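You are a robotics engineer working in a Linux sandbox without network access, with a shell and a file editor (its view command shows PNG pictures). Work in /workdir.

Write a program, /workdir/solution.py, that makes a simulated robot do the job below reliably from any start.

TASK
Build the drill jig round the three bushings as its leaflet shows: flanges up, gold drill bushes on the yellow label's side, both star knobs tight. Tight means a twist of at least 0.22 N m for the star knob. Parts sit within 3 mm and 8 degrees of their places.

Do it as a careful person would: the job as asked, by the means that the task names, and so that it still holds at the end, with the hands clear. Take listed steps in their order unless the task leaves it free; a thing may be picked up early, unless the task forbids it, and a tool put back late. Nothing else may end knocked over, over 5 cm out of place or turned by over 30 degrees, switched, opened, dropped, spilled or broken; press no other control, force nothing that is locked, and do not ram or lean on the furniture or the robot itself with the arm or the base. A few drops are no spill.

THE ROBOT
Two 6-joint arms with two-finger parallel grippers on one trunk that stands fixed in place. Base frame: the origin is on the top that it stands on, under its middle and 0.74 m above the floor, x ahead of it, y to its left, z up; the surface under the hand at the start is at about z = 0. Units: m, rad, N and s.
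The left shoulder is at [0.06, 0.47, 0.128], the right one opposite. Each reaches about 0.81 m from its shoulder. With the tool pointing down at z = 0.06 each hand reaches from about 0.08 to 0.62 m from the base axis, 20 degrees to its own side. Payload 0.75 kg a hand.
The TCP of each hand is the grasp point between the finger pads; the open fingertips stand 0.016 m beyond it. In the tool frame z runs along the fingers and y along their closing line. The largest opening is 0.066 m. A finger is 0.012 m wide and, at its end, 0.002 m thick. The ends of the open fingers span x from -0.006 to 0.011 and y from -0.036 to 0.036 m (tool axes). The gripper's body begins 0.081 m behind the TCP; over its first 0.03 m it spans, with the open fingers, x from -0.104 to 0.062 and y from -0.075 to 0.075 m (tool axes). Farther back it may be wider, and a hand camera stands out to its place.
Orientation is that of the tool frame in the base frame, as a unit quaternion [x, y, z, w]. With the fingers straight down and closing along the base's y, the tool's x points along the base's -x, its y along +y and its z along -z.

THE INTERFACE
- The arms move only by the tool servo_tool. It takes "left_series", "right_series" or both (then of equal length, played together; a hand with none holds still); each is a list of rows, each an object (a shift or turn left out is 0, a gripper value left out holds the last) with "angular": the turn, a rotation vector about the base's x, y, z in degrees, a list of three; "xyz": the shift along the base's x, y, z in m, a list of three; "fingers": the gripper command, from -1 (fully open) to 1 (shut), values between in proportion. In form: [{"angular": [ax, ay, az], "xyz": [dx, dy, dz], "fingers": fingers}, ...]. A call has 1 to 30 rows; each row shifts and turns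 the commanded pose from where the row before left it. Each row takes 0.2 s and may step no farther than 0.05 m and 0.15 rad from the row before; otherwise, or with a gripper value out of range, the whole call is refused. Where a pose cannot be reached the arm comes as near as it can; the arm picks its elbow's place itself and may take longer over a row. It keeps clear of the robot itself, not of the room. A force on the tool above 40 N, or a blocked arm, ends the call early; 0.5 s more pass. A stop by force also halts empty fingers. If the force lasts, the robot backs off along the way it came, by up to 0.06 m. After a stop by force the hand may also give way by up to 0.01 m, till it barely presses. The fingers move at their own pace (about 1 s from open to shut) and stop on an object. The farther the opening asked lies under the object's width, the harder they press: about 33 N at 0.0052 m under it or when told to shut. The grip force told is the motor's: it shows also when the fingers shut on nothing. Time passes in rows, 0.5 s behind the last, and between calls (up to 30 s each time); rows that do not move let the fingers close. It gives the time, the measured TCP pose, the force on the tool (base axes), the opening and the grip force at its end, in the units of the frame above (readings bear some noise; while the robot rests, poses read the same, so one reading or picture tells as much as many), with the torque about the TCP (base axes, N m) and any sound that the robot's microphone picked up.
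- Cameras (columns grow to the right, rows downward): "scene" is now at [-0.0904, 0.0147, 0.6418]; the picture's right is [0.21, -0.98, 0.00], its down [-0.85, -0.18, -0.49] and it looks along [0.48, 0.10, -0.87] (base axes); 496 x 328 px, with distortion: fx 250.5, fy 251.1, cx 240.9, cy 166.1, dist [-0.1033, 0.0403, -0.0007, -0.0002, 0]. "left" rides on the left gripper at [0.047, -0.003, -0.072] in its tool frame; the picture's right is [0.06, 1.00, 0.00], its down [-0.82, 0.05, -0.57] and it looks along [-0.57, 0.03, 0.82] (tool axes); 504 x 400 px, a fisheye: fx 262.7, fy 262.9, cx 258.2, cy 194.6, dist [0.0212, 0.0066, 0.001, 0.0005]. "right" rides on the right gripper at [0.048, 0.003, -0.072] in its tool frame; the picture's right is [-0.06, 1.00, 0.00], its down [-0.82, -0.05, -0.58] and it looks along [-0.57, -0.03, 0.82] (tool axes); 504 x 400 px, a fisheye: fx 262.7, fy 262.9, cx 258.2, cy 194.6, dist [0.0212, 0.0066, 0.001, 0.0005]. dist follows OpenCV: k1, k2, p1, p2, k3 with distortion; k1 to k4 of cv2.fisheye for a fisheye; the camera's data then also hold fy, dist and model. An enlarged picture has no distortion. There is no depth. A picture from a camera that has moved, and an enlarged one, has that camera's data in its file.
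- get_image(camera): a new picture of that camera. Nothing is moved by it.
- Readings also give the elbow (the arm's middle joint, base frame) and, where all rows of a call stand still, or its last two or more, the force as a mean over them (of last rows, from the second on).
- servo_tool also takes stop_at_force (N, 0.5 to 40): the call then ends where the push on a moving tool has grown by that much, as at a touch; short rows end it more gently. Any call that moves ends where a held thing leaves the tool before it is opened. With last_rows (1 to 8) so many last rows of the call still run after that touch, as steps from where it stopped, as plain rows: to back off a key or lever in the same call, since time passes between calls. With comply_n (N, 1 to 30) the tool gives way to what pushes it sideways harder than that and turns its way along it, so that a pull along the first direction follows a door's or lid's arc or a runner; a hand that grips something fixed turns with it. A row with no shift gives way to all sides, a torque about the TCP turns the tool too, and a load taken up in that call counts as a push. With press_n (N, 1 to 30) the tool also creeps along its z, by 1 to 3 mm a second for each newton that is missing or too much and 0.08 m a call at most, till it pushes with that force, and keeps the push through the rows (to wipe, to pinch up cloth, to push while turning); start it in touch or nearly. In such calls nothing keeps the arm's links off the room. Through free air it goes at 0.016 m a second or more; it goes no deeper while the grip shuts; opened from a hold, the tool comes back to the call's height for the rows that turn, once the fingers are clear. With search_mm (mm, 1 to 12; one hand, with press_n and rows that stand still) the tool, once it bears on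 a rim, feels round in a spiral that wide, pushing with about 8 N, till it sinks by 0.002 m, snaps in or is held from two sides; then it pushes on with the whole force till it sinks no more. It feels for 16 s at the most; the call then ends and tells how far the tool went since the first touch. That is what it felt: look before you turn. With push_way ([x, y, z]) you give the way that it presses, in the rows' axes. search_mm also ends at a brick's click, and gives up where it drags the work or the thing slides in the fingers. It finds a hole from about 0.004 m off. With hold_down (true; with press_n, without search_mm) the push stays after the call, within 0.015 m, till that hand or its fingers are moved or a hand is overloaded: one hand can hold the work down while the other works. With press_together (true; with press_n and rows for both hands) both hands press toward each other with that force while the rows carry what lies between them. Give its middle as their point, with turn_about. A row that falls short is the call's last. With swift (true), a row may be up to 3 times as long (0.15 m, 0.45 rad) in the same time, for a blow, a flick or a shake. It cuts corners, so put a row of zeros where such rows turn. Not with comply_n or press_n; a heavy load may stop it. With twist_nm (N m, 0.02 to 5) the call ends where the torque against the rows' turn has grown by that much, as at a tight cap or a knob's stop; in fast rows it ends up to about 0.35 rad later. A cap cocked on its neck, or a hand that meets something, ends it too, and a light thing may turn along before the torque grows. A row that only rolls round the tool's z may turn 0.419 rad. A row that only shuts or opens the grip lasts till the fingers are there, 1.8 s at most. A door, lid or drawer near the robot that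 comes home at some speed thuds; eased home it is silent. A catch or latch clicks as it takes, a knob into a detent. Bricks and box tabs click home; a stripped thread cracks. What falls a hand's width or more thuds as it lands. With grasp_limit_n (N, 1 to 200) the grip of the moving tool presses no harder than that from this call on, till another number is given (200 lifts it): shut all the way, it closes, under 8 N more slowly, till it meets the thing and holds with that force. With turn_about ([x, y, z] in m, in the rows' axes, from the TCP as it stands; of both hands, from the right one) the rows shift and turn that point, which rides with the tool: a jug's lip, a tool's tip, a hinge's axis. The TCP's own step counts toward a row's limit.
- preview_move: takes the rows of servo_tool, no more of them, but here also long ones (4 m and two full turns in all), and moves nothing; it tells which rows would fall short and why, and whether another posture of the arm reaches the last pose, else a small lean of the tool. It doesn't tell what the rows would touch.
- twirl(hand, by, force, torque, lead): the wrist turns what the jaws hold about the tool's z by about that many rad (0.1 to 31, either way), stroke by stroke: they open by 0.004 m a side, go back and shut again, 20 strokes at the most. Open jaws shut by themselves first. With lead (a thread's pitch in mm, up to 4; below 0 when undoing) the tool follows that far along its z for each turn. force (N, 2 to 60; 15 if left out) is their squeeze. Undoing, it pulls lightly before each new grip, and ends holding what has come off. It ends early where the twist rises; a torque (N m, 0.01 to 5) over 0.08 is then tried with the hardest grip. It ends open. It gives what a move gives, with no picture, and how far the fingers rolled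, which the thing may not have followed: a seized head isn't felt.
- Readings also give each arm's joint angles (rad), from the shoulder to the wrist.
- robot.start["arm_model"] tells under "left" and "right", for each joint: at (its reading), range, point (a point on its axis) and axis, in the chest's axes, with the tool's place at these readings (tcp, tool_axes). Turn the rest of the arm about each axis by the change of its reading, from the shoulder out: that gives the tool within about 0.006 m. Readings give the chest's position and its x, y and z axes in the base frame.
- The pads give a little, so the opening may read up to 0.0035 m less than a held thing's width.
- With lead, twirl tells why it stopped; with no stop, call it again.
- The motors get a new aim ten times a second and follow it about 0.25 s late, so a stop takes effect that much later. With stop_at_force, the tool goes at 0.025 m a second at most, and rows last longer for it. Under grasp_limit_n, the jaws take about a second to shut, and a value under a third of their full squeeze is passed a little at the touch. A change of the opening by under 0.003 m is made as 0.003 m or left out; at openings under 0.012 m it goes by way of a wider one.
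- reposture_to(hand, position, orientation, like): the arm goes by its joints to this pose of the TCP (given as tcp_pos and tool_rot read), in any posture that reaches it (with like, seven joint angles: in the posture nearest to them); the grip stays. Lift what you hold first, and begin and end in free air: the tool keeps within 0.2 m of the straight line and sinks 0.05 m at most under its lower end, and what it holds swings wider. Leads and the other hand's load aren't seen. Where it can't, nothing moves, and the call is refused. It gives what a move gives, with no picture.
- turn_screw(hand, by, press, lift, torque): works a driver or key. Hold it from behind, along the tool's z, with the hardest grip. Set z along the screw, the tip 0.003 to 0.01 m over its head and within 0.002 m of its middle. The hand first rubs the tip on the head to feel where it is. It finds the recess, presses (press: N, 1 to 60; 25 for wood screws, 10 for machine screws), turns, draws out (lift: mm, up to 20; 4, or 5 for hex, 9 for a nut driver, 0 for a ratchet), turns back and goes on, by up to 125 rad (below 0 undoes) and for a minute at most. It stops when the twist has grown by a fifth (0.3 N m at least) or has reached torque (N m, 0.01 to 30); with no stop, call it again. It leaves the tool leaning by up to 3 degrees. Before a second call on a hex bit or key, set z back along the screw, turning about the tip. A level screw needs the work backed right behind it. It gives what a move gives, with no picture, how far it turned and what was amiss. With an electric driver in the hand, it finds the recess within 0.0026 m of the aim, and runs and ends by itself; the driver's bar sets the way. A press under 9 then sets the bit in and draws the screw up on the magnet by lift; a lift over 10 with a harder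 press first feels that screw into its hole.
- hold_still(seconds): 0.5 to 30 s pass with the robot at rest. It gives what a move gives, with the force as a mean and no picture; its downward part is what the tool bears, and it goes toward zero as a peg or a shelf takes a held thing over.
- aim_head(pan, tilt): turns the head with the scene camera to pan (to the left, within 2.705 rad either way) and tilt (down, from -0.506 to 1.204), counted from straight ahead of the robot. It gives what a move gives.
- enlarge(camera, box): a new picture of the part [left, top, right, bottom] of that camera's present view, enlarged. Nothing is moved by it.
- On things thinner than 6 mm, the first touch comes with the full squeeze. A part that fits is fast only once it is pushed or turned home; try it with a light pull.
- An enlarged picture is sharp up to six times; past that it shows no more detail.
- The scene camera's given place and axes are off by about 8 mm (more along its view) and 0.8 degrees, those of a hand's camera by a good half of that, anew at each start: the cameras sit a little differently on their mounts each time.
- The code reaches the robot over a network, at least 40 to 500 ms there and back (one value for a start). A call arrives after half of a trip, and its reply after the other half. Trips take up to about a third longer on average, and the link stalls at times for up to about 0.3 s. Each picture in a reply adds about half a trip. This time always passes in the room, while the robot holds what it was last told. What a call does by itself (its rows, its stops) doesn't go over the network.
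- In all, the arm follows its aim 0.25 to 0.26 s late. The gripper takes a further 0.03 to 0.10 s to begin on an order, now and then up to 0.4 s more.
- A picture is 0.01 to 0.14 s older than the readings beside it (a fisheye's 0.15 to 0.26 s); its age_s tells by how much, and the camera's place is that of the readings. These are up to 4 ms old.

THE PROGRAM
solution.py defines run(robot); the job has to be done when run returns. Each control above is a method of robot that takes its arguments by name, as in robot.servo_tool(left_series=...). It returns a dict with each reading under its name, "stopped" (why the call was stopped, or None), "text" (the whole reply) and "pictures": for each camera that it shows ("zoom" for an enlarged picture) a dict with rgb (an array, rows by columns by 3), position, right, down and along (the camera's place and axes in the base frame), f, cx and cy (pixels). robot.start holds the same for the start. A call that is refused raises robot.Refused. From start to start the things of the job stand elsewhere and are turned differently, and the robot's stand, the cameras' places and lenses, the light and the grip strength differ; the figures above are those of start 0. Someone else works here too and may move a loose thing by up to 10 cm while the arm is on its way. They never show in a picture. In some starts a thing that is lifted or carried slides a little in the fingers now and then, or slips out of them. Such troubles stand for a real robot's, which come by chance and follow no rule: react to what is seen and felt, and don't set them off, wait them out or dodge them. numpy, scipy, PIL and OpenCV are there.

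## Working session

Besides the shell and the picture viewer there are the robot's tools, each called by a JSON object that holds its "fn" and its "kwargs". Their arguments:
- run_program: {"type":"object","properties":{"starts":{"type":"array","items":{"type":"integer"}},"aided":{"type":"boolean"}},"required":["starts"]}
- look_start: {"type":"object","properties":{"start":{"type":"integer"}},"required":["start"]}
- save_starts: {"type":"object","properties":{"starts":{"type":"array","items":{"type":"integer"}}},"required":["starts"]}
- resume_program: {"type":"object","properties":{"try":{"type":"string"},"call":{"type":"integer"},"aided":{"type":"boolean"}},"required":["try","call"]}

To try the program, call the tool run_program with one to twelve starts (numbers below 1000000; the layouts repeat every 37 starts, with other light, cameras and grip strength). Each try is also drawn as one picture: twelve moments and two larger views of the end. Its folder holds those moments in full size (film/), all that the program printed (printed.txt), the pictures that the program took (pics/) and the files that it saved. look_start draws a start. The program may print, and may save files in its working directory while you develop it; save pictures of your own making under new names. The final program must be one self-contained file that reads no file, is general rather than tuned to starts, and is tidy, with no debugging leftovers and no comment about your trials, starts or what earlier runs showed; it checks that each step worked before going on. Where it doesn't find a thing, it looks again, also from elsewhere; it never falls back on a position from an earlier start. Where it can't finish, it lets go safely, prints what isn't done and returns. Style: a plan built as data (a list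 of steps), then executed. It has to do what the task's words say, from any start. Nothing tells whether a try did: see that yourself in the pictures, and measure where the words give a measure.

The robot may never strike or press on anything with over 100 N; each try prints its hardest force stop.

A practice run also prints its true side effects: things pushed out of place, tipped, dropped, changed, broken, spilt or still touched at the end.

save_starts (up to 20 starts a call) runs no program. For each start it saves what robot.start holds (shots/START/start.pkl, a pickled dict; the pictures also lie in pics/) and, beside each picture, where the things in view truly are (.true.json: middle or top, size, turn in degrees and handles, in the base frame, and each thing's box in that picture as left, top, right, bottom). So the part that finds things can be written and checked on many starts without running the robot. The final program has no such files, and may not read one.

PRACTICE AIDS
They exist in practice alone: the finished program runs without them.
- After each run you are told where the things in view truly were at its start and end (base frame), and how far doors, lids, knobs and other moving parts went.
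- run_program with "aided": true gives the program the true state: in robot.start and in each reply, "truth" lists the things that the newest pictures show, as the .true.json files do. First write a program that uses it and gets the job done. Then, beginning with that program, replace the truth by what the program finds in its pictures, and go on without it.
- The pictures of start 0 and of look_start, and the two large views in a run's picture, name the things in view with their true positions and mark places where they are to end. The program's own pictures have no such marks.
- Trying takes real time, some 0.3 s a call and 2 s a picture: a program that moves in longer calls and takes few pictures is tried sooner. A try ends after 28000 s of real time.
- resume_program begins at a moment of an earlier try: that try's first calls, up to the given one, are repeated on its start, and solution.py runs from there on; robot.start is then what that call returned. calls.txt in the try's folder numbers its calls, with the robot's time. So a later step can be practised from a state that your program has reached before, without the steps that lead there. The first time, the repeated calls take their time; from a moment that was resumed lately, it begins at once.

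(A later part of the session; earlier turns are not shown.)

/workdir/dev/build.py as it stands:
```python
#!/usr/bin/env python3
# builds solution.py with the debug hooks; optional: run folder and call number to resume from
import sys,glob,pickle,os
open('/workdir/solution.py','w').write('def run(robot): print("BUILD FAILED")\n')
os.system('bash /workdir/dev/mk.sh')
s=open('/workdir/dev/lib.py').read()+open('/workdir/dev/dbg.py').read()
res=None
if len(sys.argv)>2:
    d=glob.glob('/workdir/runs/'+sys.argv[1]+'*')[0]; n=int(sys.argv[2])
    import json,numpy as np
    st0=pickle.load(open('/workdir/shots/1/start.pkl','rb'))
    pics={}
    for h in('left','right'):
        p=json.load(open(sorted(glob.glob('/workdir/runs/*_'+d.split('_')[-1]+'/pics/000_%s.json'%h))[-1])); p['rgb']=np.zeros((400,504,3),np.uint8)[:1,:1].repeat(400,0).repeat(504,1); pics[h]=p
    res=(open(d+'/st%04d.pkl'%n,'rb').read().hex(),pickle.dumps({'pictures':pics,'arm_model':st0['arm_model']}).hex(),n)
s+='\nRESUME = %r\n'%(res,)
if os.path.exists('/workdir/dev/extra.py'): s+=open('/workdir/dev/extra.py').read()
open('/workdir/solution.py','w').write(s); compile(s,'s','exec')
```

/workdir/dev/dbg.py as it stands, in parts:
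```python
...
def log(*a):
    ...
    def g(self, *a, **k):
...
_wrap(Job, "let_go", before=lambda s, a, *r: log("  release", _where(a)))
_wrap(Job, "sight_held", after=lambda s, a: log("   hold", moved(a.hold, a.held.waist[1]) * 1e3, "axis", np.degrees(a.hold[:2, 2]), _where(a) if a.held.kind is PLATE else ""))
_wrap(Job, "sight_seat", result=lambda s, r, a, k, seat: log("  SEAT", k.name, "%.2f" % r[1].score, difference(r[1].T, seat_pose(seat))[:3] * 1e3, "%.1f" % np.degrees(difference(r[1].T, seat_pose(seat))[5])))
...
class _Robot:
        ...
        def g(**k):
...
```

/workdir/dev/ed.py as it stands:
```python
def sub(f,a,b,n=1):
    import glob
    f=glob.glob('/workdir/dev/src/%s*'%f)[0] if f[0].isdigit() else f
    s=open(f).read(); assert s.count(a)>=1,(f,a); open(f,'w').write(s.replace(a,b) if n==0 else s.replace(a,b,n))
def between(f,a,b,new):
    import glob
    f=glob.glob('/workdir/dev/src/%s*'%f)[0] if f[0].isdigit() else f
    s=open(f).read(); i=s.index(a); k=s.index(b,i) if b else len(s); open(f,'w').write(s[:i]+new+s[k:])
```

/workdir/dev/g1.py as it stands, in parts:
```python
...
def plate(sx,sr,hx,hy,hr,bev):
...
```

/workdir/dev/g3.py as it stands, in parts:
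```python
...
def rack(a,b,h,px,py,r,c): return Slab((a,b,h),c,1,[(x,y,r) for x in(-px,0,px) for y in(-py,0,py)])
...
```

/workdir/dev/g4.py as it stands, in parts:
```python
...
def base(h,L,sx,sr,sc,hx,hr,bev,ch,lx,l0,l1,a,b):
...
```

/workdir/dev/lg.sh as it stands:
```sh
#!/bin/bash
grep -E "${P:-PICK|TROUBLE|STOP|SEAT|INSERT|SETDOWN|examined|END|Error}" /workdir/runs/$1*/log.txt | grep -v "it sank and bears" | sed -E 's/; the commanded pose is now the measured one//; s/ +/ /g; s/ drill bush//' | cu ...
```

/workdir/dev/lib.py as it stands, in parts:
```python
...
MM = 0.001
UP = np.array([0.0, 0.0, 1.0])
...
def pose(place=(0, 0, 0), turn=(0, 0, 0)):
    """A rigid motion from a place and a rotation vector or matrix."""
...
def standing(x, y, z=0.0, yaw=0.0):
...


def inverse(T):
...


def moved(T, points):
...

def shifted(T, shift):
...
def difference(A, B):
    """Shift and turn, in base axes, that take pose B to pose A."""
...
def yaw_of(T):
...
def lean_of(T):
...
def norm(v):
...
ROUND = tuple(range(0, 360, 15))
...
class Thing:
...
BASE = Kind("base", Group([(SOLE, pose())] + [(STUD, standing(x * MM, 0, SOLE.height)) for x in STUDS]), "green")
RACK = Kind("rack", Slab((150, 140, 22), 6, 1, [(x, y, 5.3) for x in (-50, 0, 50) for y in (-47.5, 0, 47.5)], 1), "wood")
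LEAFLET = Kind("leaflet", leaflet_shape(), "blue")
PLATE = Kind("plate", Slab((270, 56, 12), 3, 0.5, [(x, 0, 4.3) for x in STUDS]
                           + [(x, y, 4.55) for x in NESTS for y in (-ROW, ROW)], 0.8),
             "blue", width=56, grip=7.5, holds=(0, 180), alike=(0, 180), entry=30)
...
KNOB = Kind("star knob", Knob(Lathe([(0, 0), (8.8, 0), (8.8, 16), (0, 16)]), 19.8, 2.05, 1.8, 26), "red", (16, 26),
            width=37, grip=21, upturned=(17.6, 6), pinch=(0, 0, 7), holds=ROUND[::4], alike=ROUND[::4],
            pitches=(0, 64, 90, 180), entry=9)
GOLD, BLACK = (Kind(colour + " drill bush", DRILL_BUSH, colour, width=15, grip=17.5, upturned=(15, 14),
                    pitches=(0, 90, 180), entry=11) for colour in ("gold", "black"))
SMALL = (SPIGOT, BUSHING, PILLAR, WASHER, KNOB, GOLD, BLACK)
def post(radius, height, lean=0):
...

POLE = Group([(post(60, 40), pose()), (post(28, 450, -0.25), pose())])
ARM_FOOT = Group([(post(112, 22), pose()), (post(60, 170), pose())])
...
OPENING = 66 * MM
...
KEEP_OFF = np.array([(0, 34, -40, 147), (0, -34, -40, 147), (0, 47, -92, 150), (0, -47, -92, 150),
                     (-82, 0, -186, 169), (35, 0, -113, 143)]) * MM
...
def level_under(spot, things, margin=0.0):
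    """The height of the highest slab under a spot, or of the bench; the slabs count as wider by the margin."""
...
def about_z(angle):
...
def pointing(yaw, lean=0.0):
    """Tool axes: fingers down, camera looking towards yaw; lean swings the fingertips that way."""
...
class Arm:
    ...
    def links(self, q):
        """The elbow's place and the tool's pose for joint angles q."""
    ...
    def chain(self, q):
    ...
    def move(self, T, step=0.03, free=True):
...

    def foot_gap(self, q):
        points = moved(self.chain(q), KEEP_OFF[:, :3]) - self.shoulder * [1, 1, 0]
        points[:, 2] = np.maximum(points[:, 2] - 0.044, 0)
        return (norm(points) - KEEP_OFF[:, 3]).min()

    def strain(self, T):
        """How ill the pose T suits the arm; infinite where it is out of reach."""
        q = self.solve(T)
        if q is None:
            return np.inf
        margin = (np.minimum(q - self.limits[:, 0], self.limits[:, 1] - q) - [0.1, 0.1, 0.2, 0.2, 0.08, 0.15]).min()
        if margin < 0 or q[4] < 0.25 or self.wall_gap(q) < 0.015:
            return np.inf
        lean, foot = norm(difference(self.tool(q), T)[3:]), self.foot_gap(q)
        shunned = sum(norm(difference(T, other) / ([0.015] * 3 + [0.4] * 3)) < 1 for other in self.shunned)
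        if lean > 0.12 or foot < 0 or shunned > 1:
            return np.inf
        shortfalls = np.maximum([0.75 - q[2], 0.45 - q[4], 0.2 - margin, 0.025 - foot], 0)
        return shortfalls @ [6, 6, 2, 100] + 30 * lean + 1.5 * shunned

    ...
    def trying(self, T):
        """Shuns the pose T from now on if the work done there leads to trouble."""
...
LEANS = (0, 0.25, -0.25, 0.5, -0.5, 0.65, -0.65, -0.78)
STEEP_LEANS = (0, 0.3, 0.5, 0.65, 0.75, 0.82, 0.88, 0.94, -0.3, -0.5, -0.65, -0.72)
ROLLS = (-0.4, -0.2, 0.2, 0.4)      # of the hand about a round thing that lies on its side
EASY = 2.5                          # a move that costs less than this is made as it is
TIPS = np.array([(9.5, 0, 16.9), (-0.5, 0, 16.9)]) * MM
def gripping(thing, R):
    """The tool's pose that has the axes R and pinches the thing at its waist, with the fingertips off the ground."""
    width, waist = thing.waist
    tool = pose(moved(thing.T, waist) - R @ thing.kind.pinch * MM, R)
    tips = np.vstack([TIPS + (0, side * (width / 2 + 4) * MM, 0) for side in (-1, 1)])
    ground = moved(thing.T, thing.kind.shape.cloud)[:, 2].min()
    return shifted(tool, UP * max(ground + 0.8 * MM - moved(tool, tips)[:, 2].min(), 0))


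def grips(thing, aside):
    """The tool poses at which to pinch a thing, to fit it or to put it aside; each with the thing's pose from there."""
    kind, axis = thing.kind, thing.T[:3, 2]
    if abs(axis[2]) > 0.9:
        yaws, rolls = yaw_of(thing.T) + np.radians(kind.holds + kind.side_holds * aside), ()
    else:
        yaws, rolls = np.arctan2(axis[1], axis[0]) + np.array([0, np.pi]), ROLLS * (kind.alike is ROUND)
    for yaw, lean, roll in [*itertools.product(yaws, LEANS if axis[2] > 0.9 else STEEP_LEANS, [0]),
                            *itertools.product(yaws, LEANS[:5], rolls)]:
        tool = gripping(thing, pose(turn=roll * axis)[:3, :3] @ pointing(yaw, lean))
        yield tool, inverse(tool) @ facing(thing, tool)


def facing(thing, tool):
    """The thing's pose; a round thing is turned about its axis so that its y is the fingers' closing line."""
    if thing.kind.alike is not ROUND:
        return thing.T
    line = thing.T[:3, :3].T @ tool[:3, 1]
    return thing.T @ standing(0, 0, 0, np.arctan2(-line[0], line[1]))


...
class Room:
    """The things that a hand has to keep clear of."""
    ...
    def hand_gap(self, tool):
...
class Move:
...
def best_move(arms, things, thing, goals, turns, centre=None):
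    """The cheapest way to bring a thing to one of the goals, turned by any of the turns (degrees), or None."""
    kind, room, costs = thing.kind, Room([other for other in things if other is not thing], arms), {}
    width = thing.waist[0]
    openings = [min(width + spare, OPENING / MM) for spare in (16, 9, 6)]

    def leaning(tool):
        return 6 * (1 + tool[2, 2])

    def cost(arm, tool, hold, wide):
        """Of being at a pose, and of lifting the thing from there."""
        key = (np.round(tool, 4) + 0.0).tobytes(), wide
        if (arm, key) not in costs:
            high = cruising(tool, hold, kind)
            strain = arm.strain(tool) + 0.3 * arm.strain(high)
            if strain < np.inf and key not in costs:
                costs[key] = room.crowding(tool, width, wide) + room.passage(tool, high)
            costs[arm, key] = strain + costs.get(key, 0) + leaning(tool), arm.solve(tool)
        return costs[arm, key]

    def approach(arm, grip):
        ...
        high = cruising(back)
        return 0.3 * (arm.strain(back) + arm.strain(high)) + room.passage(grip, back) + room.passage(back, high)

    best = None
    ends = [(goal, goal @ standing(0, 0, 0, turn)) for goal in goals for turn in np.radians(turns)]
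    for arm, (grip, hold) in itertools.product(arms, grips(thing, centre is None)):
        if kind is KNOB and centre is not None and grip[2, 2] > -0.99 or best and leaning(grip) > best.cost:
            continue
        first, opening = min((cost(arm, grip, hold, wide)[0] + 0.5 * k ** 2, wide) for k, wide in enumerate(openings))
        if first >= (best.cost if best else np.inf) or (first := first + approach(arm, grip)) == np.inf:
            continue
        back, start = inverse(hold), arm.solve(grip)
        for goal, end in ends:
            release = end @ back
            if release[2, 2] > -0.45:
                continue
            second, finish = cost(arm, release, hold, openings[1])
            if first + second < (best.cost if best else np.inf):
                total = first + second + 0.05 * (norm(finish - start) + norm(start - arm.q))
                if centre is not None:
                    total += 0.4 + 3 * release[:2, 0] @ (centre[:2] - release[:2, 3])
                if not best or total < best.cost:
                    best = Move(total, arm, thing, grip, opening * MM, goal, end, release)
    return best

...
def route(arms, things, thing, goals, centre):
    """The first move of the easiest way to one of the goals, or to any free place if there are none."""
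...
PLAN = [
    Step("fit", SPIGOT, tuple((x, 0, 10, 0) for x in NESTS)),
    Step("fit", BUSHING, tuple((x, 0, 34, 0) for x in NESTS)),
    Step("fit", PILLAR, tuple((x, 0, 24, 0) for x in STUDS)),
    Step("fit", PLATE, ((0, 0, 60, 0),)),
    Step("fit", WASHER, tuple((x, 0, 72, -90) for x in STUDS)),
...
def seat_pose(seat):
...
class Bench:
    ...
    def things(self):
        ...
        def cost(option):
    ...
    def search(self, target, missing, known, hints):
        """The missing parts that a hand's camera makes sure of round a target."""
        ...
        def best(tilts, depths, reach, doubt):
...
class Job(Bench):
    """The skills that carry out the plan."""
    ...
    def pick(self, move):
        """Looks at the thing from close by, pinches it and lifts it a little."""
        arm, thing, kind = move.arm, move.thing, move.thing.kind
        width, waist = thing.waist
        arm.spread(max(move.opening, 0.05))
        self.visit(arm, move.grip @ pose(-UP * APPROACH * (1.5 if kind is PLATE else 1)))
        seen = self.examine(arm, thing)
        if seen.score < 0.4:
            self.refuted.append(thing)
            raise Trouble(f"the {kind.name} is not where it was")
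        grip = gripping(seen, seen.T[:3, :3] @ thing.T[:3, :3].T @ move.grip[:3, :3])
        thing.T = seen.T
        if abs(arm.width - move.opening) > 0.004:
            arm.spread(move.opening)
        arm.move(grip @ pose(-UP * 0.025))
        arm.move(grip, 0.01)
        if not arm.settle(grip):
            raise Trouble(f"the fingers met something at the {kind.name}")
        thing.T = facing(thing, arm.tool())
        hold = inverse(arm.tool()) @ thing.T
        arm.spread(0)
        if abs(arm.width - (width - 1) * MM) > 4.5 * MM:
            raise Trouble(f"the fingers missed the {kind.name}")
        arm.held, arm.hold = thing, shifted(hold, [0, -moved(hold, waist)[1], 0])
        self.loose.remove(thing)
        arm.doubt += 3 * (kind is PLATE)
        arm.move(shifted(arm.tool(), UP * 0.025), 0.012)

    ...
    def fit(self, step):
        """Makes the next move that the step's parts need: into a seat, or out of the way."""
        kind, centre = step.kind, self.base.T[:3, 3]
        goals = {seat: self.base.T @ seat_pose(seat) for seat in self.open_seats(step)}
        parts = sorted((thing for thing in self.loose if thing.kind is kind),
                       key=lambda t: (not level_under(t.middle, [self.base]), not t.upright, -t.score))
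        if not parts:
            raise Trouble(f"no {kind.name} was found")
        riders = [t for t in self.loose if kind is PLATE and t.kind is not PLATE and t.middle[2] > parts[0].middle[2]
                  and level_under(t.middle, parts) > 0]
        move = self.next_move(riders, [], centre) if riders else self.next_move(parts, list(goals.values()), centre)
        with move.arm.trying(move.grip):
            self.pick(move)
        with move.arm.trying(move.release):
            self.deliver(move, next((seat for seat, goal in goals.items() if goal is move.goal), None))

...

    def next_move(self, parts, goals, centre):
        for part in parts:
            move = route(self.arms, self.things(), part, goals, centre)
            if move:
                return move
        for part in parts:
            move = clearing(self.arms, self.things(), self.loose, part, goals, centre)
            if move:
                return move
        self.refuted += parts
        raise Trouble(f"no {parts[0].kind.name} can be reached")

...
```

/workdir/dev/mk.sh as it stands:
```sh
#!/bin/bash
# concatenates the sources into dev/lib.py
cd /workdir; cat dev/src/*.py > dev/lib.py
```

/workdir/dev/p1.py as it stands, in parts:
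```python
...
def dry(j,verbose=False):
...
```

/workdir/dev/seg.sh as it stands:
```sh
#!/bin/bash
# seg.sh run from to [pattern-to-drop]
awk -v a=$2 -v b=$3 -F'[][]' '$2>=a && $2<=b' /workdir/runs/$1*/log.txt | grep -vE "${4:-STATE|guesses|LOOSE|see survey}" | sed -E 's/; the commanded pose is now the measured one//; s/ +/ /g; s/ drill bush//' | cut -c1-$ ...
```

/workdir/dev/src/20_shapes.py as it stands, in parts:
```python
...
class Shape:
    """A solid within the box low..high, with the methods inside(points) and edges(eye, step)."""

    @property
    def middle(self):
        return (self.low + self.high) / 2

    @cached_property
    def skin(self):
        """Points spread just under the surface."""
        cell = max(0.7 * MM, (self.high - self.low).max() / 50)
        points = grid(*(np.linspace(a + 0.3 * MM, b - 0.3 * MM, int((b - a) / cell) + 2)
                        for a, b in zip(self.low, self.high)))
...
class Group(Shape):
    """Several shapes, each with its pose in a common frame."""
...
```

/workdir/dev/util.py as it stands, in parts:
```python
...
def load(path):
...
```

```bash
cd /workdir/dev; for r in 046_start20 046_start24; do grep -B7 -A2 "TROUBLE the right arm was at the end" ../runs/$r/log.txt | cut -c1-330; done
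```

```text
[782]  SETDOWN
[785]       affirm  [ 4.  1.  4. -0.  0.  4.] bias [ 0.  4. -3. -6. -6. -2.] 0.8 s
[786]    see best sup 0.45 n 343 d [ 0.84  0.59 -3.19] [ 0.38 -0.4   0.02]
[786]    see best sup 0.45 n 343 d [-0.03 -0.32 -1.66] [ 0.38 -0.44  0.07]
[786]    hold [ 3.63  0.19 16.68] axis [44.49  0.24] 
[787]       move z 38.2 err [0.17 1.33 0.81] [ 0.2  -0.11 -0.14] F [0. 1. 3.]
[788]       servo_tool STOP: None ["right hand out of reach, approached as far as the arm can: row 3 (row 3: the arm would meet the robot's body; short by 0.003 m and 0.0 rad)"]
[788] TROUBLE the right arm was at the end of its reach
[788]       q [ 1.71  0.25  2.15 -1.2   0.6  -1.33] wanted [ 1.71  0.26  2.16 -1.23  0.58 -1.31] err [ 0.84 -0.87  6.5   0.96 -3.64 -7.82]
[789]       spread 66.0 -> 66.0 0.1
--
[846]       move z 45.9 err [-2.09  0.19  0.25] [-0.07 -0.05  0.15] F [ 0.  1. -4.]
[846]  SETDOWN
[849]       affirm BIG [ 0. -0.  3. -4. -5.  4.] bias [ 3.  2. -2. -4. -5.  1.] 0.9 s
[850]    see best sup 0.49 n 399 d [-0.26 -0.73  1.32] [ 0.2  -0.19 -0.02]
[850]    hold [ 4.32  0.34 11.95] axis [44.29 -0.1 ] 
[851]       move z 34.0 err [-1.    0.46  5.12] [0.16 0.25 0.05] F [0. 1. 2.]
[852]       servo_tool STOP: None ["right hand out of reach, approached as far as the arm can: row 1 (row 1: the arm would meet the robot's body; short by 0.005 m and 0.0 rad)"]
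[852] TROUBLE the right arm was at the end of its reach
[852]       q [ 1.71  0.23  2.14 -1.18  0.6  -1.36] wanted [ 1.71  0.28  2.15 -1.27  0.58 -1.26] err [-1.    0.32 17.86  1.88  4.08  2.16]
[853]       spread 66.0 -> 66.0 0.0
[739]    see sight_seat sup 0.61 n 689 d [ 0.24 -0.46  1.46] [-0.03  0.11 -0.03]
[740]    see sight_seat sup 0.67 n 252 d [-0.38  0.2  -0.02] [ 0.24  0.06 -0.05]
[740]   SEAT black drill bush 0.67 [ 0.2   0.38 -0.02] -0.0
[740] STATE
[740] PICK t=1282 right black drill bush at [-101. -113.    8.] pitch 90 lean -0.65 yaw -0 -> [ 100. -160.    0.] cost 4.72 open 31
[741]       spread 50.0 -> 50.6 0.0
[742]       servo_tool STOP: None ["right hand out of reach, approached as far as the arm can: row 29 (row 29: the arm would meet the robot's body; short by 0.008 m and 0.017 rad)"]
[742] TROUBLE the right arm was at the end of its reach
[742]       q [ 1.66  0.21  1.49 -0.33  1.72 -0.76] wanted [ 2.34  0.5   1.29 -0.5   1.8  -0.82] err [ 243.46    9.69   49.52  107.27  220.42 -730.59]
[743]       spread 66.0 -> 65.4 0.1
```

```bash
cd /workdir/dev; grep -l "meet the robot" ../runs/0[2-4]*/log.txt | tr '\n' ' '; cat > r4.py <<'EOF'
from s2 import *
import re,glob
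class R: pass
r=R(); r.start=pickle.load(open('/workdir/shots/10/start.pkl','rb')); j=Job(r)
np.set_printoptions(precision=0,suppress=True,linewidth=200)
for f in sorted(glob.glob('/workdir/runs/0[2-4]*/log.txt')):
    L=open(f).read().split('\n')
    for k,l in enumerate(L):
        if 'meet the robot' in l:
            m=[x for x in L[k:k+3] if ' q [' in x]
            if not m: continue
            q=np.array(re.search(r'q \[([^\]]*)\]',m[0]).group(1).split(),float); arm=j.arms['right' in l[:60]]
            T=arm.chain(q); print(f[14:26],l[:6],arm.side,'tcp',T[:3,3]*1e3,'foot %.0f'%(arm.foot_gap(q)*1e3),'elbow',arm.links(q)[0]*1e3,'wrist',moved(T,(0,0,-arm.hand))*1e3,'hand-pole %.0f'%(Room([],[]).hand_gap(T)*1e3) if 0 else '')
            print('    ',*(moved(T,KEEP_OFF[:,:3])*1e3))
EOF
python3 r4.py; N=300 ./lg.sh 046_start20 | tail -32 | head -28
```

```text
../runs/033_start12/log.txt ../runs/033_start3/log.txt ../runs/046_start20/log.txt ../runs/046_start24/log.txt 046_start20/ [788]  right tcp [106. -44.  34.] foot 139 elbow [  42. -339.  404.] wrist [  14. -139.  183.] 
     [114. -85.  66.] [ 62. -41.  62.] [  99. -118.  105.] [ 28. -57. 100.] [ -18. -181.  118.] [ 70. -77. 141.]
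046_start20/ [852]  right tcp [105. -40.  44.] foot 143 elbow [  42. -345.  407.] wrist [  13. -138.  192.] 
     [113. -81.  75.] [ 61. -38.  72.] [  99. -115.  114.] [ 27. -55. 110.] [ -18. -179.  127.] [ 69. -75. 151.]
046_start24/ [742]  right tcp [  91. -101.  189.] foot 249 elbow [  49. -350.  409.] wrist [ 23. -53. 370.] 
     [  55. -117.  224.] [100. -66. 227.] [  29. -115.  270.] [ 90. -44. 275.] [-28.  -7. 324.] [ 76. -96. 306.]
[735] INSERT True [62. 18. 61.] at [62.47 17.68 61.97] tilt [ 0.18 -0.24] yaw -150.0 F [2. 6. 7.]
[741] SEAT black 0.52 [ 0.25 -0.54 -0.01] -0.1
[741] PICK t=1326 right black at [ 508. -243. 11.] pitch 0 lean -0.25 yaw -60 -> [360. 33. 61.] cost 0.85 open 31
[746] examined black [ 507. -243. 13.] 0 0.71 -> 0.67
[765] INSERT True [ 0. 18. 61.] at [-0.66 19.62 62.48] tilt [0.61 0.18] yaw -59.9 F [-6. -8. 19.]
[771] SEAT black 0.73 [0.32 0.06 2.75] 0.1
[771] PICK t=1376 right black at [ 291. -373. 11.] pitch 180 lean 0.88 yaw -60 -> [113. -47. 7.] cost 6.18 open 31
[776] examined black [ 293. -372. 14.] 180 0.66 -> 0.46
[782] SETDOWN
[788] servo_tool STOP: None ["right hand out of reach, approached as far as the arm can: row 3 (row 3: the arm would meet the robo
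[788] TROUBLE the right arm was at the end of its reach
[790] SETDOWN
[816] PICK t=1472 right black at [ 295. -375. 7.] pitch 90 lean -0.65 yaw -44 -> [180. -20. 0.] cost 7.06 open 31
[821] examined black [ 295. -374. 10.] 90 0.68 -> 0.23
[821] TROUBLE the black is not where it was
[836] PICK t=1522 right black at [ 293. -373. 11.] pitch 180 lean 0.88 yaw -60 -> [113. -47. 7.] cost 7.74 open 31
[841] examined black [ 293. -370. 13.] 180 0.67 -> 0.58
[846] SETDOWN
[852] servo_tool STOP: None ["right hand out of reach, approached as far as the arm can: row 1 (row 1: the arm would meet the robo
[852] TROUBLE the right arm was at the end of its reach
[854] SETDOWN
[880] PICK t=1619 right black at [ 294. -372. 11.] pitch 180 lean -0.65 yaw -180 -> [180. 30. 7.] cost 6.64 open 31
[885] examined black [ 292. -368. 14.] 180 0.66 -> 0.65
[890] SETDOWN
[901] PICK t=1685 left black at [180. 40. 8.] pitch 90 lean 0.88 yaw 90 -> [180. 40. 0.] cost 5.18 open 31
[910] examined black [178. 43. 7.] 90 0.66 -> 0.49
[915] SETDOWN
[925] PICK t=1748 left black at [180. 38. 10.] pitch 0 lean 0.00 yaw 45 -> [360. 95. 61.] cost 0.32 open 31
```

```bash
cd /workdir/dev; python3 /workdir/mont.py 2 0.8 ../runs/046_start23/o0918.jpg ../runs/046_start23/o0920.jpg; python3 -c "
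import cv2
a=cv2.imread('/workdir/runs/046_start23/o0920.jpg'); print(a.shape)"; ls ../runs/046_start23/o09[12]* ../runs/046_start23/o0050*; N=300 ./lg.sh 046_start25 | grep -B2 -A8 "TROUBLE" | head -30; grep "LOOSE" ../runs/046_start25/log.txt | cut -c1-300 | tail -n +2
```

```text
(780, 1669, 3)
../runs/046_start23/o0050.jpg
../runs/046_start23/o0911.jpg
../runs/046_start23/o0915.jpg
../runs/046_start23/o0916.jpg
../runs/046_start23/o0917.jpg
../runs/046_start23/o0918.jpg
../runs/046_start23/o0919.jpg
../runs/046_start23/o0920.jpg
[650] INSERT True [ 62. -18. 61.] at [ 61.68 -18.51 63.4 ] tilt [ 1.18 -0.77] yaw -179.8 F [ 2. 5. 11.]
[656] SEAT gold 0.66 [ 0.01 -0.52 1.4 ] -0.0
[656] TROUBLE no gold can be reached
[669] TROUBLE no gold can be reached
[684] examined gold [ 221. -241. 14.] 0 0.79 -> 0.74
[685] examined gold [ 258. -237. 26.] 90 0.34 -> 0.00
[686] examined gold [ 221. -243. 32.] 90 0.33 -> 0.00
[687] examined gold [ 300. -256. 31.] 90 0.31 -> 0.00
[687] PICK t=1298 right gold at [ 221. -241. 14.] pitch 0 lean 0.00 yaw -180 -> [160. -40. 0.] cost 2.21 open 31
[692] examined gold [ 221. -239. 13.] 0 0.74 -> 0.65
[697] SETDOWN
[706] PICK t=1339 left gold at [161. -39. 10.] pitch 0 lean 0.00 yaw 135 -> [318. 76. 61.] cost 0.48 open 31
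[669] LOOSE 4 of 4 black [220. 178.  11.] 0 0.74; black [ 465. -222.   11.] 0 0.73; black [ 280. -316.   11.] 0 0.72; gold  [ 224. -244.   11.] 180 0.54
[687] LOOSE 4 of 4 black [ 465. -222.   11.] 0 0.74; gold  [ 221. -241.   14.] 0 0.74; black [220. 178.  11.] 0 0.73; black [ 280. -316.   11.] 0 0.72
```

View /workdir/dev/m.png

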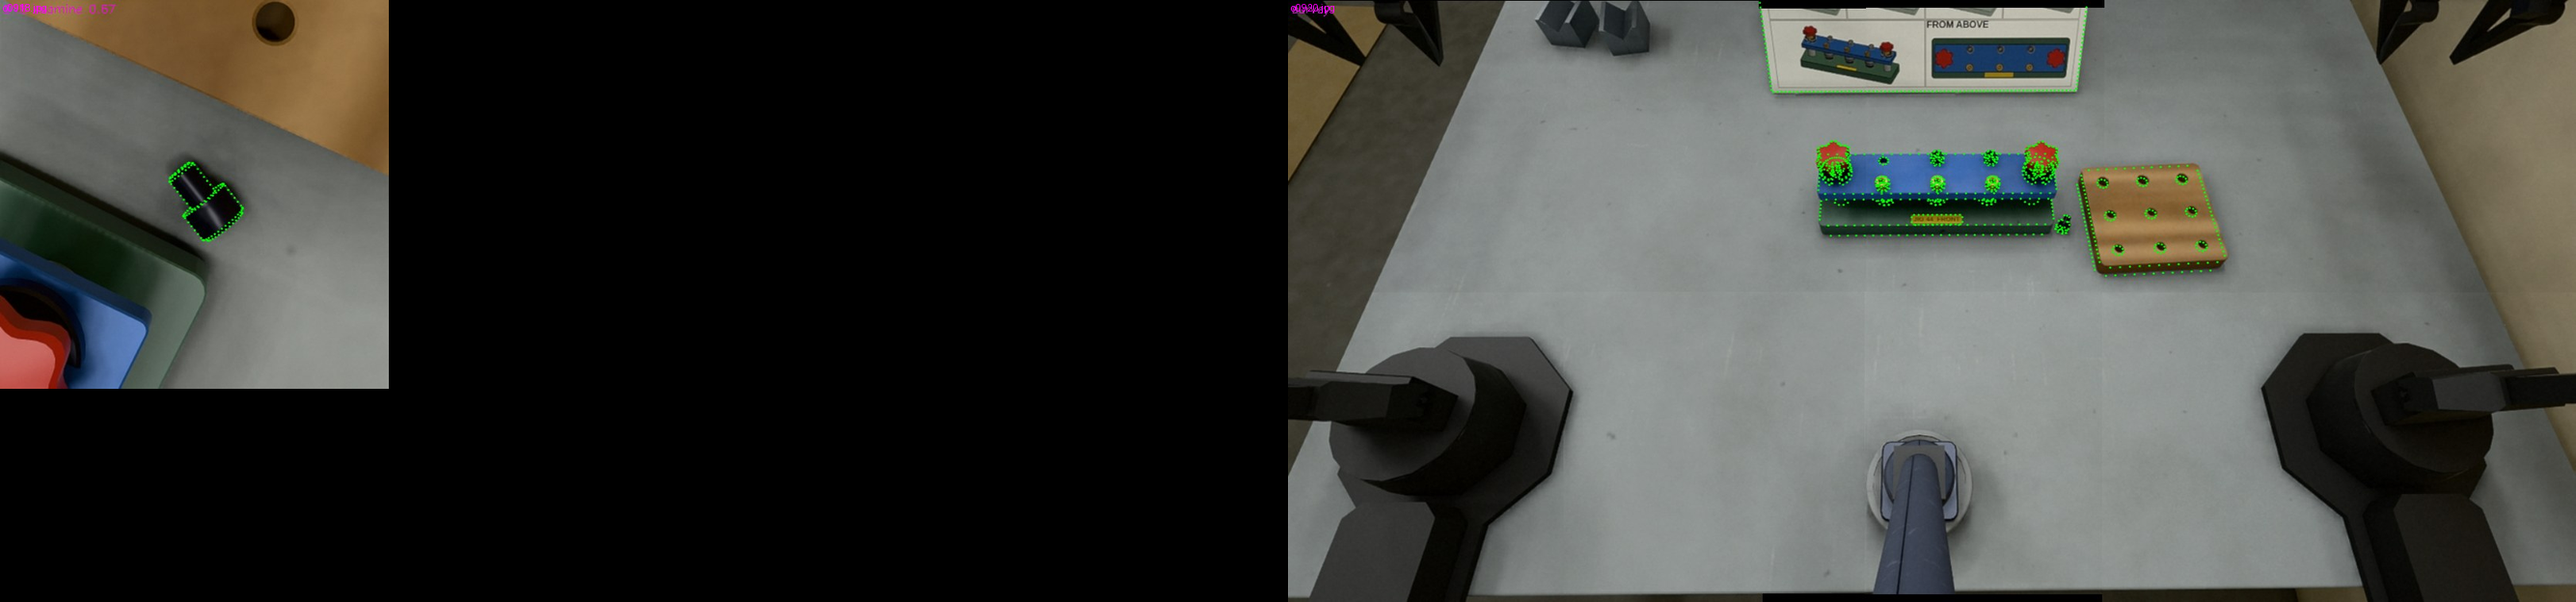

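```bash
cd /workdir/dev; grep -n "waist" src/* dbg.py | cut -c1-150; cat > e.py <<'EOF'
from ed import *
between('25', "    @property\n    def waist(self):", "    @property\n    def surroundings", '''    def endways(self, R):
        """Whether fingers with the axes R close along its axis."""
        return abs(R[:3, 1] @ self.T[:3, 2]) > 0.9

    def waist(self, R):
        """Its width (mm) between fingers with the axes R, and the point of its own frame at which they hold it."""
        if self.endways(R):
            return 2 * self.kind.shape.middle[2] / MM, self.kind.shape.middle
        width, height = lean_of(self.T) > 2.7 and self.kind.upturned or (self.kind.width, self.kind.grip)
        return width, UP * height * MM

''')
sub('50', "    width, waist = thing.waist\n", "    width, waist = thing.waist(R)\n")
between('50', "def grips(thing, aside):", "def facing(", '''def grips(thing, aside):
    """The tool poses at which to pinch a thing, to fit it or to put it aside; each with the thing's pose from there."""
    kind, axis = thing.kind, thing.T[:3, 2]
    standing_up, heading = abs(axis[2]) > 0.9, np.arctan2(axis[1], axis[0]) + np.array([0, np.pi])
    yaws = yaw_of(thing.T) + np.radians(kind.holds + kind.side_holds * aside) if standing_up else heading
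    ways = list(itertools.product(yaws, LEANS if axis[2] > 0.9 else STEEP_LEANS, [0]))
    if not standing_up and kind.alike is ROUND:
        ways += itertools.product(heading, LEANS[:5], ROLLS)
        ways += itertools.product(heading + np.pi / 2, LEANS * (abs(axis[2]) < 0.3), [0])
    for yaw, lean, roll in ways:
        tool = gripping(thing, pose(turn=roll * axis)[:3, :3] @ pointing(yaw, lean))
        yield tool, inverse(tool) @ facing(thing, tool)


''')
sub('50', "    if thing.kind.alike is not ROUND:\n        return thing.T\n", "    if thing.kind.alike is not ROUND or thing.endways(tool):\n        return thing.T\n")
sub('50', '''    width = thing.waist[0]
    openings = [min(width + spare, OPENING / MM) for spare in (16, 9, 6)]
''', '')
sub('50', '''    def cost(arm, tool, hold, wide):
        """Of being at a pose, and of lifting the thing from there."""
        key = (np.round(tool, 4) + 0.0).tobytes(), wide
''', '''    def cost(arm, tool, hold, width, wide):
        """Of being at a pose, and of lifting the thing from there."""
        key = (np.round(tool, 4) + 0.0).tobytes(), wide
''')
sub('50', '''        first, opening = min((cost(arm, grip, hold, wide)[0] + 0.5 * k ** 2, wide) for k, wide in enumerate(openings))
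''', '''        width = thing.waist(grip)[0]
        openings = [min(width + spare, OPENING / MM) for spare in (16, 9, 6)]
        first, opening = min((cost(arm, grip, hold, width, wide)[0] + 0.5 * k ** 2 + thing.endways(grip), wide)
                             for k, wide in enumerate(openings))
''')
sub('50', "cost(arm, release, hold, openings[1])", "cost(arm, release, hold, width, openings[1])")
sub('60', "        width, waist = thing.waist\n", "        width, waist = thing.waist(move.grip)\n")
between('40', "    def foot_gap(self, q):", "    def strain(", '''    def body_gap(self, q):
        """How much farther the hand is from the arm's foot and from the head's pole than the robot requires."""
        x, y, z = moved(self.chain(q), KEEP_OFF[:, :3]).T
        foot = norm(np.c_[x - self.shoulder[0], y - self.shoulder[1], np.maximum(z - 0.044, 0)])
        pole = np.hypot(x - POLE_LEAN * z, y) + 0.062
        return (np.minimum(foot, pole) - KEEP_OFF[:, 3]).min()

''')
sub('40', "lean, foot = norm(difference(self.tool(q), T)[3:]), self.foot_gap(q)", "lean, room = norm(difference(self.tool(q), T)[3:]), self.body_gap(q)")
sub('40', "or foot < 0 or", "or room < 0 or")
sub('40', "0.025 - foot]", "0.025 - room]")
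sub('25', "POLE = Group([(post(60, 40), pose()), (post(28, 450, -0.25), pose())])", "POLE_LEAN = -0.25\nPOLE = Group([(post(60, 40), pose()), (post(28, 450, POLE_LEAN), pose())])")
between('60', '''        riders = [t for t in self.loose if kind is PLATE''', "        with move.arm.trying(move.grip):", '''        move = kind is PLATE and self.making_room(parts[0]) or self.next_move(parts, list(goals.values()), centre)
''')
sub('60', "    def next_move(self, parts, goals, centre):", '''    def making_room(self, plate):
        """A move that puts aside a part which lies on the plate, or which the finished jig would shut in, or None."""
        centre, parts = self.base.T[:3, 3], [thing for thing in self.loose if thing is not plate]
        riders = [part for part in parts if part.middle[2] > plate.middle[2] and level_under(part.middle, [plate])]
        if riders:
            return self.next_move(riders, [], centre)
        finished = [Thing(step.kind, self.base.T @ seat_pose(seat)) for step in PLAN for seat in step.seats]
        for part in parts:
            if level_under(part.middle, [self.base], 0.06):
                now, later = (route(self.arms, self.things() + more, part, [], centre) for more in ([], finished))
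                if now and (not later or later.cost > now.cost + EASY):
                    return now
        return None

    def next_move(self, parts, goals, centre):''')
EOF
python3 e.py; sed -i 's/a.held.waist\[1\]/a.held.waist(a.tool())[1]/' dbg.py; bash mk.sh; grep -n "middle" src/20_shapes.py; cat > r5.py <<'EOF'
from p1 import *
import glob
def load(run,call):
    r=R(); r.start=pickle.load(open('/workdir/shots/10/start.pkl','rb')); j=Job(r)
    kinds=[BASE,RACK,LEAFLET,PLATE,*SMALL]
    f=sorted(glob.glob('/workdir/runs/%s/st*.pkl'%run))[0] if call is None else '/workdir/runs/%s/st%04d.pkl'%(run,call)
    st=pickle.load(open(f,'rb')); th=lambda t: Thing(kinds[t[0]],t[1],t[2])
    j.base=th(st['base']); j.fixtures=[th(t) for t in st['fixtures']]; j.loose=[th(t) for t in st['loose']]
    j.fitted={(kinds[f[0]],f[1]):f[2] for f in st['fitted']}; j.tight={(KNOB,s) for s in st['tight']}
    for a,d in zip(j.arms,st['arms']): a.__dict__.update(d)
    return j
if __name__=='__main__':
  for a in sys.argv[1:]:
    run,_,c=a.partition(':'); print(a,dry(load(run,int(c) if c else None)),flush=True)
EOF
(python3 r5.py 046_start23:673 046_start23 046_start20:771 > a.txt 2>&1 &); python3 r5.py 044_start77 046_start25; sleep 20; cat a.txt
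```

```text
src/25_parts.py:41:    def waist(self):
src/25_parts.py:124:        tip, waist = section((-0.5, 9.5), 0, 0.53, 16.9), section((-17.6, 19.06), 4.73, 20.6, -30)
src/25_parts.py:125:        shin = np.add(0.32 * np.array(tip[3]), 0.68 * np.array(waist[3]))
src/25_parts.py:126:        hulls.append(Hull(tip + waist, [(tip[0], tip[2]), (tip[0], waist[0]), (tip[3], shin)]))
src/25_parts.py:127:        hulls.append(Hull(waist + section((-27, 29), 6, 27, -45) + section((-27, 29), 7.5, 27, -75)))
src/50_planner.py:15:    """The tool's pose that has the axes R and pinches the thing at its waist, with the fingertips off the ground."""
src/50_planner.py:16:    width, waist = thing.waist
src/50_planner.py:17:    tool = pose(moved(thing.T, waist) - R @ thing.kind.pinch * MM, R)
src/50_planner.py:110:    width = thing.waist[0]
src/60_job.py:375:        width, waist = thing.waist
src/60_job.py:395:        arm.held, arm.hold = thing, shifted(hold, [0, -moved(hold, waist)[1], 0])
dbg.py:56:_wrap(Job, "sight_held", after=lambda s, a: log("   hold", moved(a.hold, a.held.waist[1]) * 1e3, "axis", np.degrees(a.hold[:2, 2]), _where(a
32:    def middle(self):
044_start77 228s lSP0.8 rSP2.1 rSP2.5(0 -0.50>-0.50) lBU0.8 lBU0.4 lBU1.4 lPI0.5 lPI0.7 lGO0.1v rGO3.3(0 0.00>0.00)v lPL0.5 lWA0.5 lWA0.7 rST0.6 rST0.1v lST0.2 lGO0.3 lGO0.6 rGO0.9 rBL0.6 lBL0.4 rBL1.3
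046_start25 91s rSP1.0 lSP2.0 rSP0.1v lSP0.3 lBU0.4 lBU0.4 lBU0.5 lPI1.7 lPI0.5 rGO0.1v lBL0.1v lPL0.5 lWA0.4 lWA2.2(0 -0.25>-0.25)v rWA0.2 rST0.2 lST1.8 lGO0.4 rGO0.7 no gold drill bush can be reached
Traceback (most recent call last):
  File "/workdir/dev/r5.py", line 14, in <module>
    run,_,c=a.partition(':'); print(a,dry(load(run,int(c) if c else None)),flush=True)
                                      ~~~^^^^^^^^^^^^^^^^^^^^^^^^^^^^^^^^^
  File "/workdir/dev/p1.py", line 25, in dry
    while j.next_step() and len(out)<45: getattr(j,j.next_step().skill)(j.next_step())
                                         ~~~~~~~~~~~~~~~~~~~~~~~~~~~~~~^^^^^^^^^^^^^^^
  File "/workdir/dev/lib.py", line 1943, in fit
    move = kind is PLATE and self.making_room(parts[0]) or self.next_move(parts, list(goals.values()), centre)
                                                           ~~~~~~~~~~~~~~^^^^^^^^^^^^^^^^^^^^^^^^^^^^^^^^^^^^^
  File "/workdir/dev/lib.py", line 1978, in next_move
    move = route(self.arms, self.things(), part, goals, centre)
  File "/workdir/dev/lib.py", line 1399, in route
    firsts = [best_move(arms, things, thing, [standing(*spot)], ROUND)
              ~~~~~~~~~^^^^^^^^^^^^^^^^^^^^^^^^^^^^^^^^^^^^^^^^^^^^^^^
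  File "/workdir/dev/lib.py", line 1350, in best_move
    for arm, (grip, hold) in itertools.product(arms, grips(thing, centre is None)):
                             ~~~~~~~~~~~~~~~~~^^^^^^^^^^^^^^^^^^^^^^^^^^^^^^^^^^^^
  File "/workdir/dev/lib.py", line 1248, in grips
    ways += itertools.product(heading + np.pi / 2, LEANS * (abs(axis[2]) < 0.3), [0])
                                                   ~~~~~~^~~~~~~~~~~~~~~~~~~~~~
TypeError: can't multiply sequence by non-int of type 'numpy.bool'
```

```bash
cd /workdir/dev; sed -n 25,45p src/20_shapes.py; cat > e.py <<'EOF'
from ed import *
sub('50', '''        ways += itertools.product(heading + np.pi / 2, LEANS * (abs(axis[2]) < 0.3), [0])
''', '''        ways += itertools.product(heading + np.pi / 2, LEANS if abs(axis[2]) < 0.3 else (), [0])
''')
EOF
python3 e.py; bash mk.sh; (python3 r5.py 046_start23:673 046_start23 046_start20:771 > a.txt 2>&1 &); cat > r6.py <<'EOF'
from r5 import *
for c in (656,687):
    j=load('046_start25',c); rack=[t for t in j.fixtures if t.kind is RACK][0]; g=[t for t in j.loose if t.kind is GOLD][0]
    print(rack.T[:3,3],np.degrees(yaw_of(rack.T)),g.middle,'in rack',moved(inverse(rack.T),g.middle)*1e3,RACK.shape.half)
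T=standing(.297,-.176,0,np.radians(-84)); print(moved(inverse(T),[.223,-.237,0]))
EOF
python3 r6.py; sleep 150; cat a.txt
```

```text
    return np.stack(np.meshgrid(*axes, indexing="ij"), -1).reshape(-1, len(axes))


class Shape:
    """A solid within the box low..high, with the methods inside(points) and edges(eye, step)."""

    @property
    def middle(self):
        return (self.low + self.high) / 2

    @cached_property
    def skin(self):
        """Points spread just under the surface."""
        cell = max(0.7 * MM, (self.high - self.low).max() / 50)
        points = grid(*(np.linspace(a + 0.3 * MM, b - 0.3 * MM, int((b - a) / cell) + 2)
                        for a, b in zip(self.low, self.high)))
        points = points[self.inside(points)]
        return points[~self.inside(points[:, None] + cell * np.r_[np.eye(3), -np.eye(3)]).all(1)]

    @cached_property
    def cloud(self):
[ 0.2943 -0.1785  0.    ] 95.42327187454386 [ 0.222  -0.2413  0.0105] in rack [-55.6649  77.9308  10.492 ] [0.075 0.07 ]
[ 0.2941 -0.1785  0.    ] 95.42069409052905 [ 0.2207 -0.2407  0.0137] in rack [-54.9673  78.9292  13.6936] [0.075 0.07 ]
[ 0.0529 -0.08    0.    ]
046_start23:673 66s rBL5.2(90 0.25>0.25)v lBL4.9(90 0.88>-0.69)v lBL0.4
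```

```bash
cd /workdir/dev; cat a.txt; cat > e.py <<'EOF'
from ed import *
between('50', "def grips(thing, aside):", "def facing(", '''def grips(thing, aside):
    """The tool poses at which to pinch a thing, to fit it or to put it aside, each with the cost of being unusual."""
    kind, axis = thing.kind, thing.T[:3, 2]
    on_end, headings = abs(axis[2]) > 0.9, np.arctan2(axis[1], axis[0]) + np.array([0, np.pi])
    yaws = yaw_of(thing.T) + np.radians(kind.holds + kind.side_holds * aside) if on_end else headings
    ways = list(itertools.product(yaws, LEANS if axis[2] > 0.9 else STEEP_LEANS, [0]))
    if not on_end and kind.alike is ROUND:
        ways += itertools.product(headings, LEANS[:5], ROLLS)
        ways += itertools.product(headings + np.pi / 2, LEANS if abs(axis[2]) < 0.3 else (), [0])
    for offset, (yaw, lean, roll) in itertools.product(OFF_CENTRE if aside else [0], ways):
        tool = gripping(thing, pose(turn=roll * axis)[:3, :3] @ pointing(yaw, lean))
        yield shifted(tool, about_z(yaw)[:, 0] * offset * MM), abs(offset) + thing.endways(tool)


''')
sub('50', "EASY = 2.5 ", "OFF_CENTRE = (0, -2.5, 2.5)         # mm by which a pinch may miss the middle, to keep the fingers off a neighbour\nEASY = 2.5 ")
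between('50', "    for arm, (grip, hold) in itertools.product(arms, grips(", "        back, start = inverse(hold)", '''    for (grip, extra), arm in itertools.product(grips(thing, centre is None), arms):
        if kind is KNOB and centre is not None and grip[2, 2] > -0.99 or best and extra + leaning(grip) > best.cost:
            continue
        hold, width = inverse(grip) @ facing(thing, grip), thing.waist(grip)[0]
        openings = [min(width + spare, OPENING / MM) for spare in (16, 9, 6)]
        first, opening = min((cost(arm, grip, hold, width, wide)[0] + 0.5 * k ** 2 + extra, wide)
                             for k, wide in enumerate(openings))
        if first >= (best.cost if best else np.inf) or (first := first + approach(arm, grip)) == np.inf:
            continue
''')
sub('60', "        grip = gripping(seen, seen.T[:3, :3] @ thing.T[:3, :3].T @ move.grip[:3, :3])\n", "        grip = seen.T @ inverse(thing.T) @ move.grip\n")
EOF
python3 e.py; bash mk.sh; (python3 r5.py 046_start23:673 046_start20:771 046_start23 > a.txt 2>&1 &); python3 r5.py 046_start25:656 044_start77:610 046_start25; sleep 30; cat a.txt
```

```text
046_start23:673 66s rBL5.2(90 0.25>0.25)v lBL4.9(90 0.88>-0.69)v lBL0.4
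046_start25:656 58s rGO4.6(0 0.00>0.00)v lGO0.5 rBL0.7 rBL2.1 lBL0.4
044_start77:610 101s rGO5.9(0 0.25>0.25)v lGO0.5 rBL0.6 lBL0.3 rBL1.3
046_start25 150s rSP1.0 lSP2.0 rSP0.1v lSP0.3 lBU0.4 lBU0.4 lBU0.5 lPI1.7 lPI0.5 rGO0.1v lBL0.1v lPL0.5 lWA0.4 lWA2.2(0 -0.25>-0.25)v rWA0.2 rST0.2 lST1.8 lGO0.4 rGO0.7 rGO4.6(0 0.00>0.00)v lGO0.4 rBL0.7 rBL2.1 lBL0.4
046_start23:673 289s rBL5.2(90 0.25>0.25)v lBL4.9(90 0.88>-0.69)v lBL0.4
46_start23 276s rSP0.4 rSP0.8 rSP0.6 lBU0.3 lBU0.9 lBU1.6 lPI0.5 rPI2.3(0 0.50>0.50) rPL0.6 rWA0.4 lWA0.4 lST1.0v lST0.1 rST0.2 lGO0.3 rGO0.3 rGO0.4 rBL0.3 rBL2.7(0 0.00>0.00) rBL5.1(90 0.25>0.25)v lBL4.9(90 0.88>-0.69)v lBL0.4
046_start20:771 110s rBL6.7(180 -0.65>0.92)v lBL5.2(90 0.88>-0.69)v lBL0.4
```

```bash
cd /workdir/dev; cat > e.py <<'EOF'
from ed import *
sub('50', "def grips(thing, aside):", "def grips(thing, aside, room):")
sub('50', '''    for offset, (yaw, lean, roll) in itertools.product(OFF_CENTRE if aside else [0], ways):
''', '''    cramped = room.tree.query(thing.middle)[0] < kind.shape.high[0] + 0.015
    for offset, (yaw, lean, roll) in itertools.product(OFF_CENTRE if aside and cramped else [0], ways):
''')
sub('50', "grips(thing, centre is None)", "grips(thing, centre is None, room)")
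EOF
python3 e.py; bash mk.sh; python3 r5.py 046_start23:673 046_start25:656; python3 build.py 046_start23 673
```

```text
046_start23:673 91s rBL5.2(90 0.25>0.25)v lBL4.9(90 0.88>-0.69)v lBL0.4
046_start25:656 42s rGO4.6(0 0.00>0.00)v lGO0.5 rBL0.7 rBL2.1 lBL0.4
```

{"fn": "resume_program", "kwargs": {"try": "046_start23", "call": 673}}

```text
start 23: the program ran to its end; ended at 1530 s after 73 calls; force stops 0; side effects: none; picture: runs/047_start23/film.png
truly, at the start (base frame, m): jig base middle [0.335, -0.02, 0.045], turned -90.0 degrees; locating spigot middle [0.457, -0.06, 0.022], turned -2.0 degrees; undrilled bushing middle [0.313, 0.169, 0.013], turned 102.0 degrees; gold drill bush middle [0.444, -0.12, 0.011], turned 6.0 degrees; black drill bush middle [0.235, -0.338, 0.011], turned 46.0 degrees; locating spigot middle [0.293, -0.418, 0.022], turned -48.0 degrees; undrilled bushing middle [0.182, 0.057, 0.013], turned 152.0 degrees; gold drill bush middle [0.228, -0.004, 0.011], turned 4.0 degrees; black drill bush middle [0.486, -0.168, 0.011], turned 142.0 degrees; locating spigot middle [0.208, -0.239, 0.022], turned 66.0 degrees; undrilled bushing middle [0.354, 0.279, 0.013], turned -70.0 degrees; gold drill bush middle [0.215, -0.1, 0.011], turned -127.0 degrees; black drill bush middle [0.308, -0.177, 0.007], turned 65.0 degrees; bush plate middle [0.106, -0.147, 0.006], turned -97.0 degrees; spacer pillar middle [0.198, 0.17, 0.018], turned 32.0 degrees; slotted washer middle [0.222, -0.051, 0.005], turned 148.0 degrees
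truly, at the end (base frame, m): jig base middle [0.335, -0.02, 0.045], turned -90.0 degrees; gold drill bush middle [0.317, 0.042, 0.072], turned -111.0 degrees; black drill bush middle [0.353, -0.02, 0.072], turned -179.0 degrees; gold drill bush middle [0.317, -0.082, 0.072], turned -9.0 degrees; black drill bush middle [0.353, -0.082, 0.072], turned 157.0 degrees; gold drill bush middle [0.317, -0.02, 0.072], turned -157.0 degrees; black drill bush middle [0.353, 0.042, 0.072], turned 110.0 degrees; bush plate middle [0.335, -0.02, 0.066], turned -90.0 degrees; spacer pillar middle [0.335, -0.135, 0.042], turned 47.0 degrees; slotted washer middle [0.335, -0.135, 0.077], turned -89.0 degrees; slotted washer middle [0.335, 0.095, 0.077], turned -89.0 degrees; star knob middle [0.335, 0.095, 0.094], turned -88.0 degrees; star knob middle [0.335, -0.135, 0.094], turned 28.0 degrees; bush block middle [0.315, -0.281, 0.011], turned -87.0 degrees; vee block middle [0.63, 0.42, 0.023], turned -80.0 degrees; vee block middle [0.645, 0.505, 0.023], turned -97.0 degrees
fitted 19 tight 2 real 241 s
```

```bash
cd /workdir/dev; ./seg.sh 047_start23 673 690 affirm | cut -c1-140 | head -24; python3 build.py; tail -2 ../solution.py | cut -c1-50
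```

```text
[673] STATE
[673] PICK t=0 right black at [ 300. -177. 8.] pitch 90 lean 0.25 yaw -115 -> [227. 13. 7.] cost 5.17 open 37
[674] spread 50.0 -> 50.4 0.1
[677] move z 78.7 err [ 1.04 0.1 -2.13] [-0.3 0. -0.15] F [-0. 0. 3.]
[678] see examine sup 0.59 n 221 d [ 0.45 -0.45 -0.39] [-0.04 -0.07 11.57]
[678] examined black [ 301. -178. 9.] 90 0.67 -> 0.59
[679] spread 37.0 -> 37.4 0.2
[680] move z 46.4 err [-0.86 0.59 -0.65] [-0.2 0.25 0.11] F [0. 0. 2.]
[681] move z 22.1 err [ 0.04 -0.3 -0.42] [-0.23 0.34 0.12] F [ 0. -0. 3.]
[682] spread 0.0 -> 19.8 33.0
[683] move z 45.4 err [-0.54 -1.1 0.14] [ 0.09 -0.32 -0.23] F [ 1. -1. -5.]
[683] SETDOWN
[686] see best sup 0.46 n 328 d [ 0.55 0.71 -0.8 ] [0.08 0.08 0.04]
[686] see best sup 0.46 n 321 d [0.26 0.43 1.06] [ 12.9 -12.55 0.12]
[686] hold [ 2.53 0.11 13.12] axis [-0.05 57.3 ] 
[687] move z 40.8 err [-0.46 0.98 0.25] [ 0.26 -0.05 -0.12] F [1. 1. 2.]
[688] move z 27.8 err [0.01 0.04 0.05] [ 0.2 0.19 -0.39] F [1. 1. 2.]
[689] move z 18.8 err [0.27 0.76 1.35] [0.11 0.07 0.09] F [-1. -1. 4.]
[690] move z 14.8 err [0.58 2.06 5.32] [ 0.42 -0.12 0.25] F [-1. -1. 9.]
[690] release at [ -35.2 -100.04 6.82] tilt [-40.46 -40.57] yaw 164.3 F [-1. -1. 9.]

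RESUME = None
```

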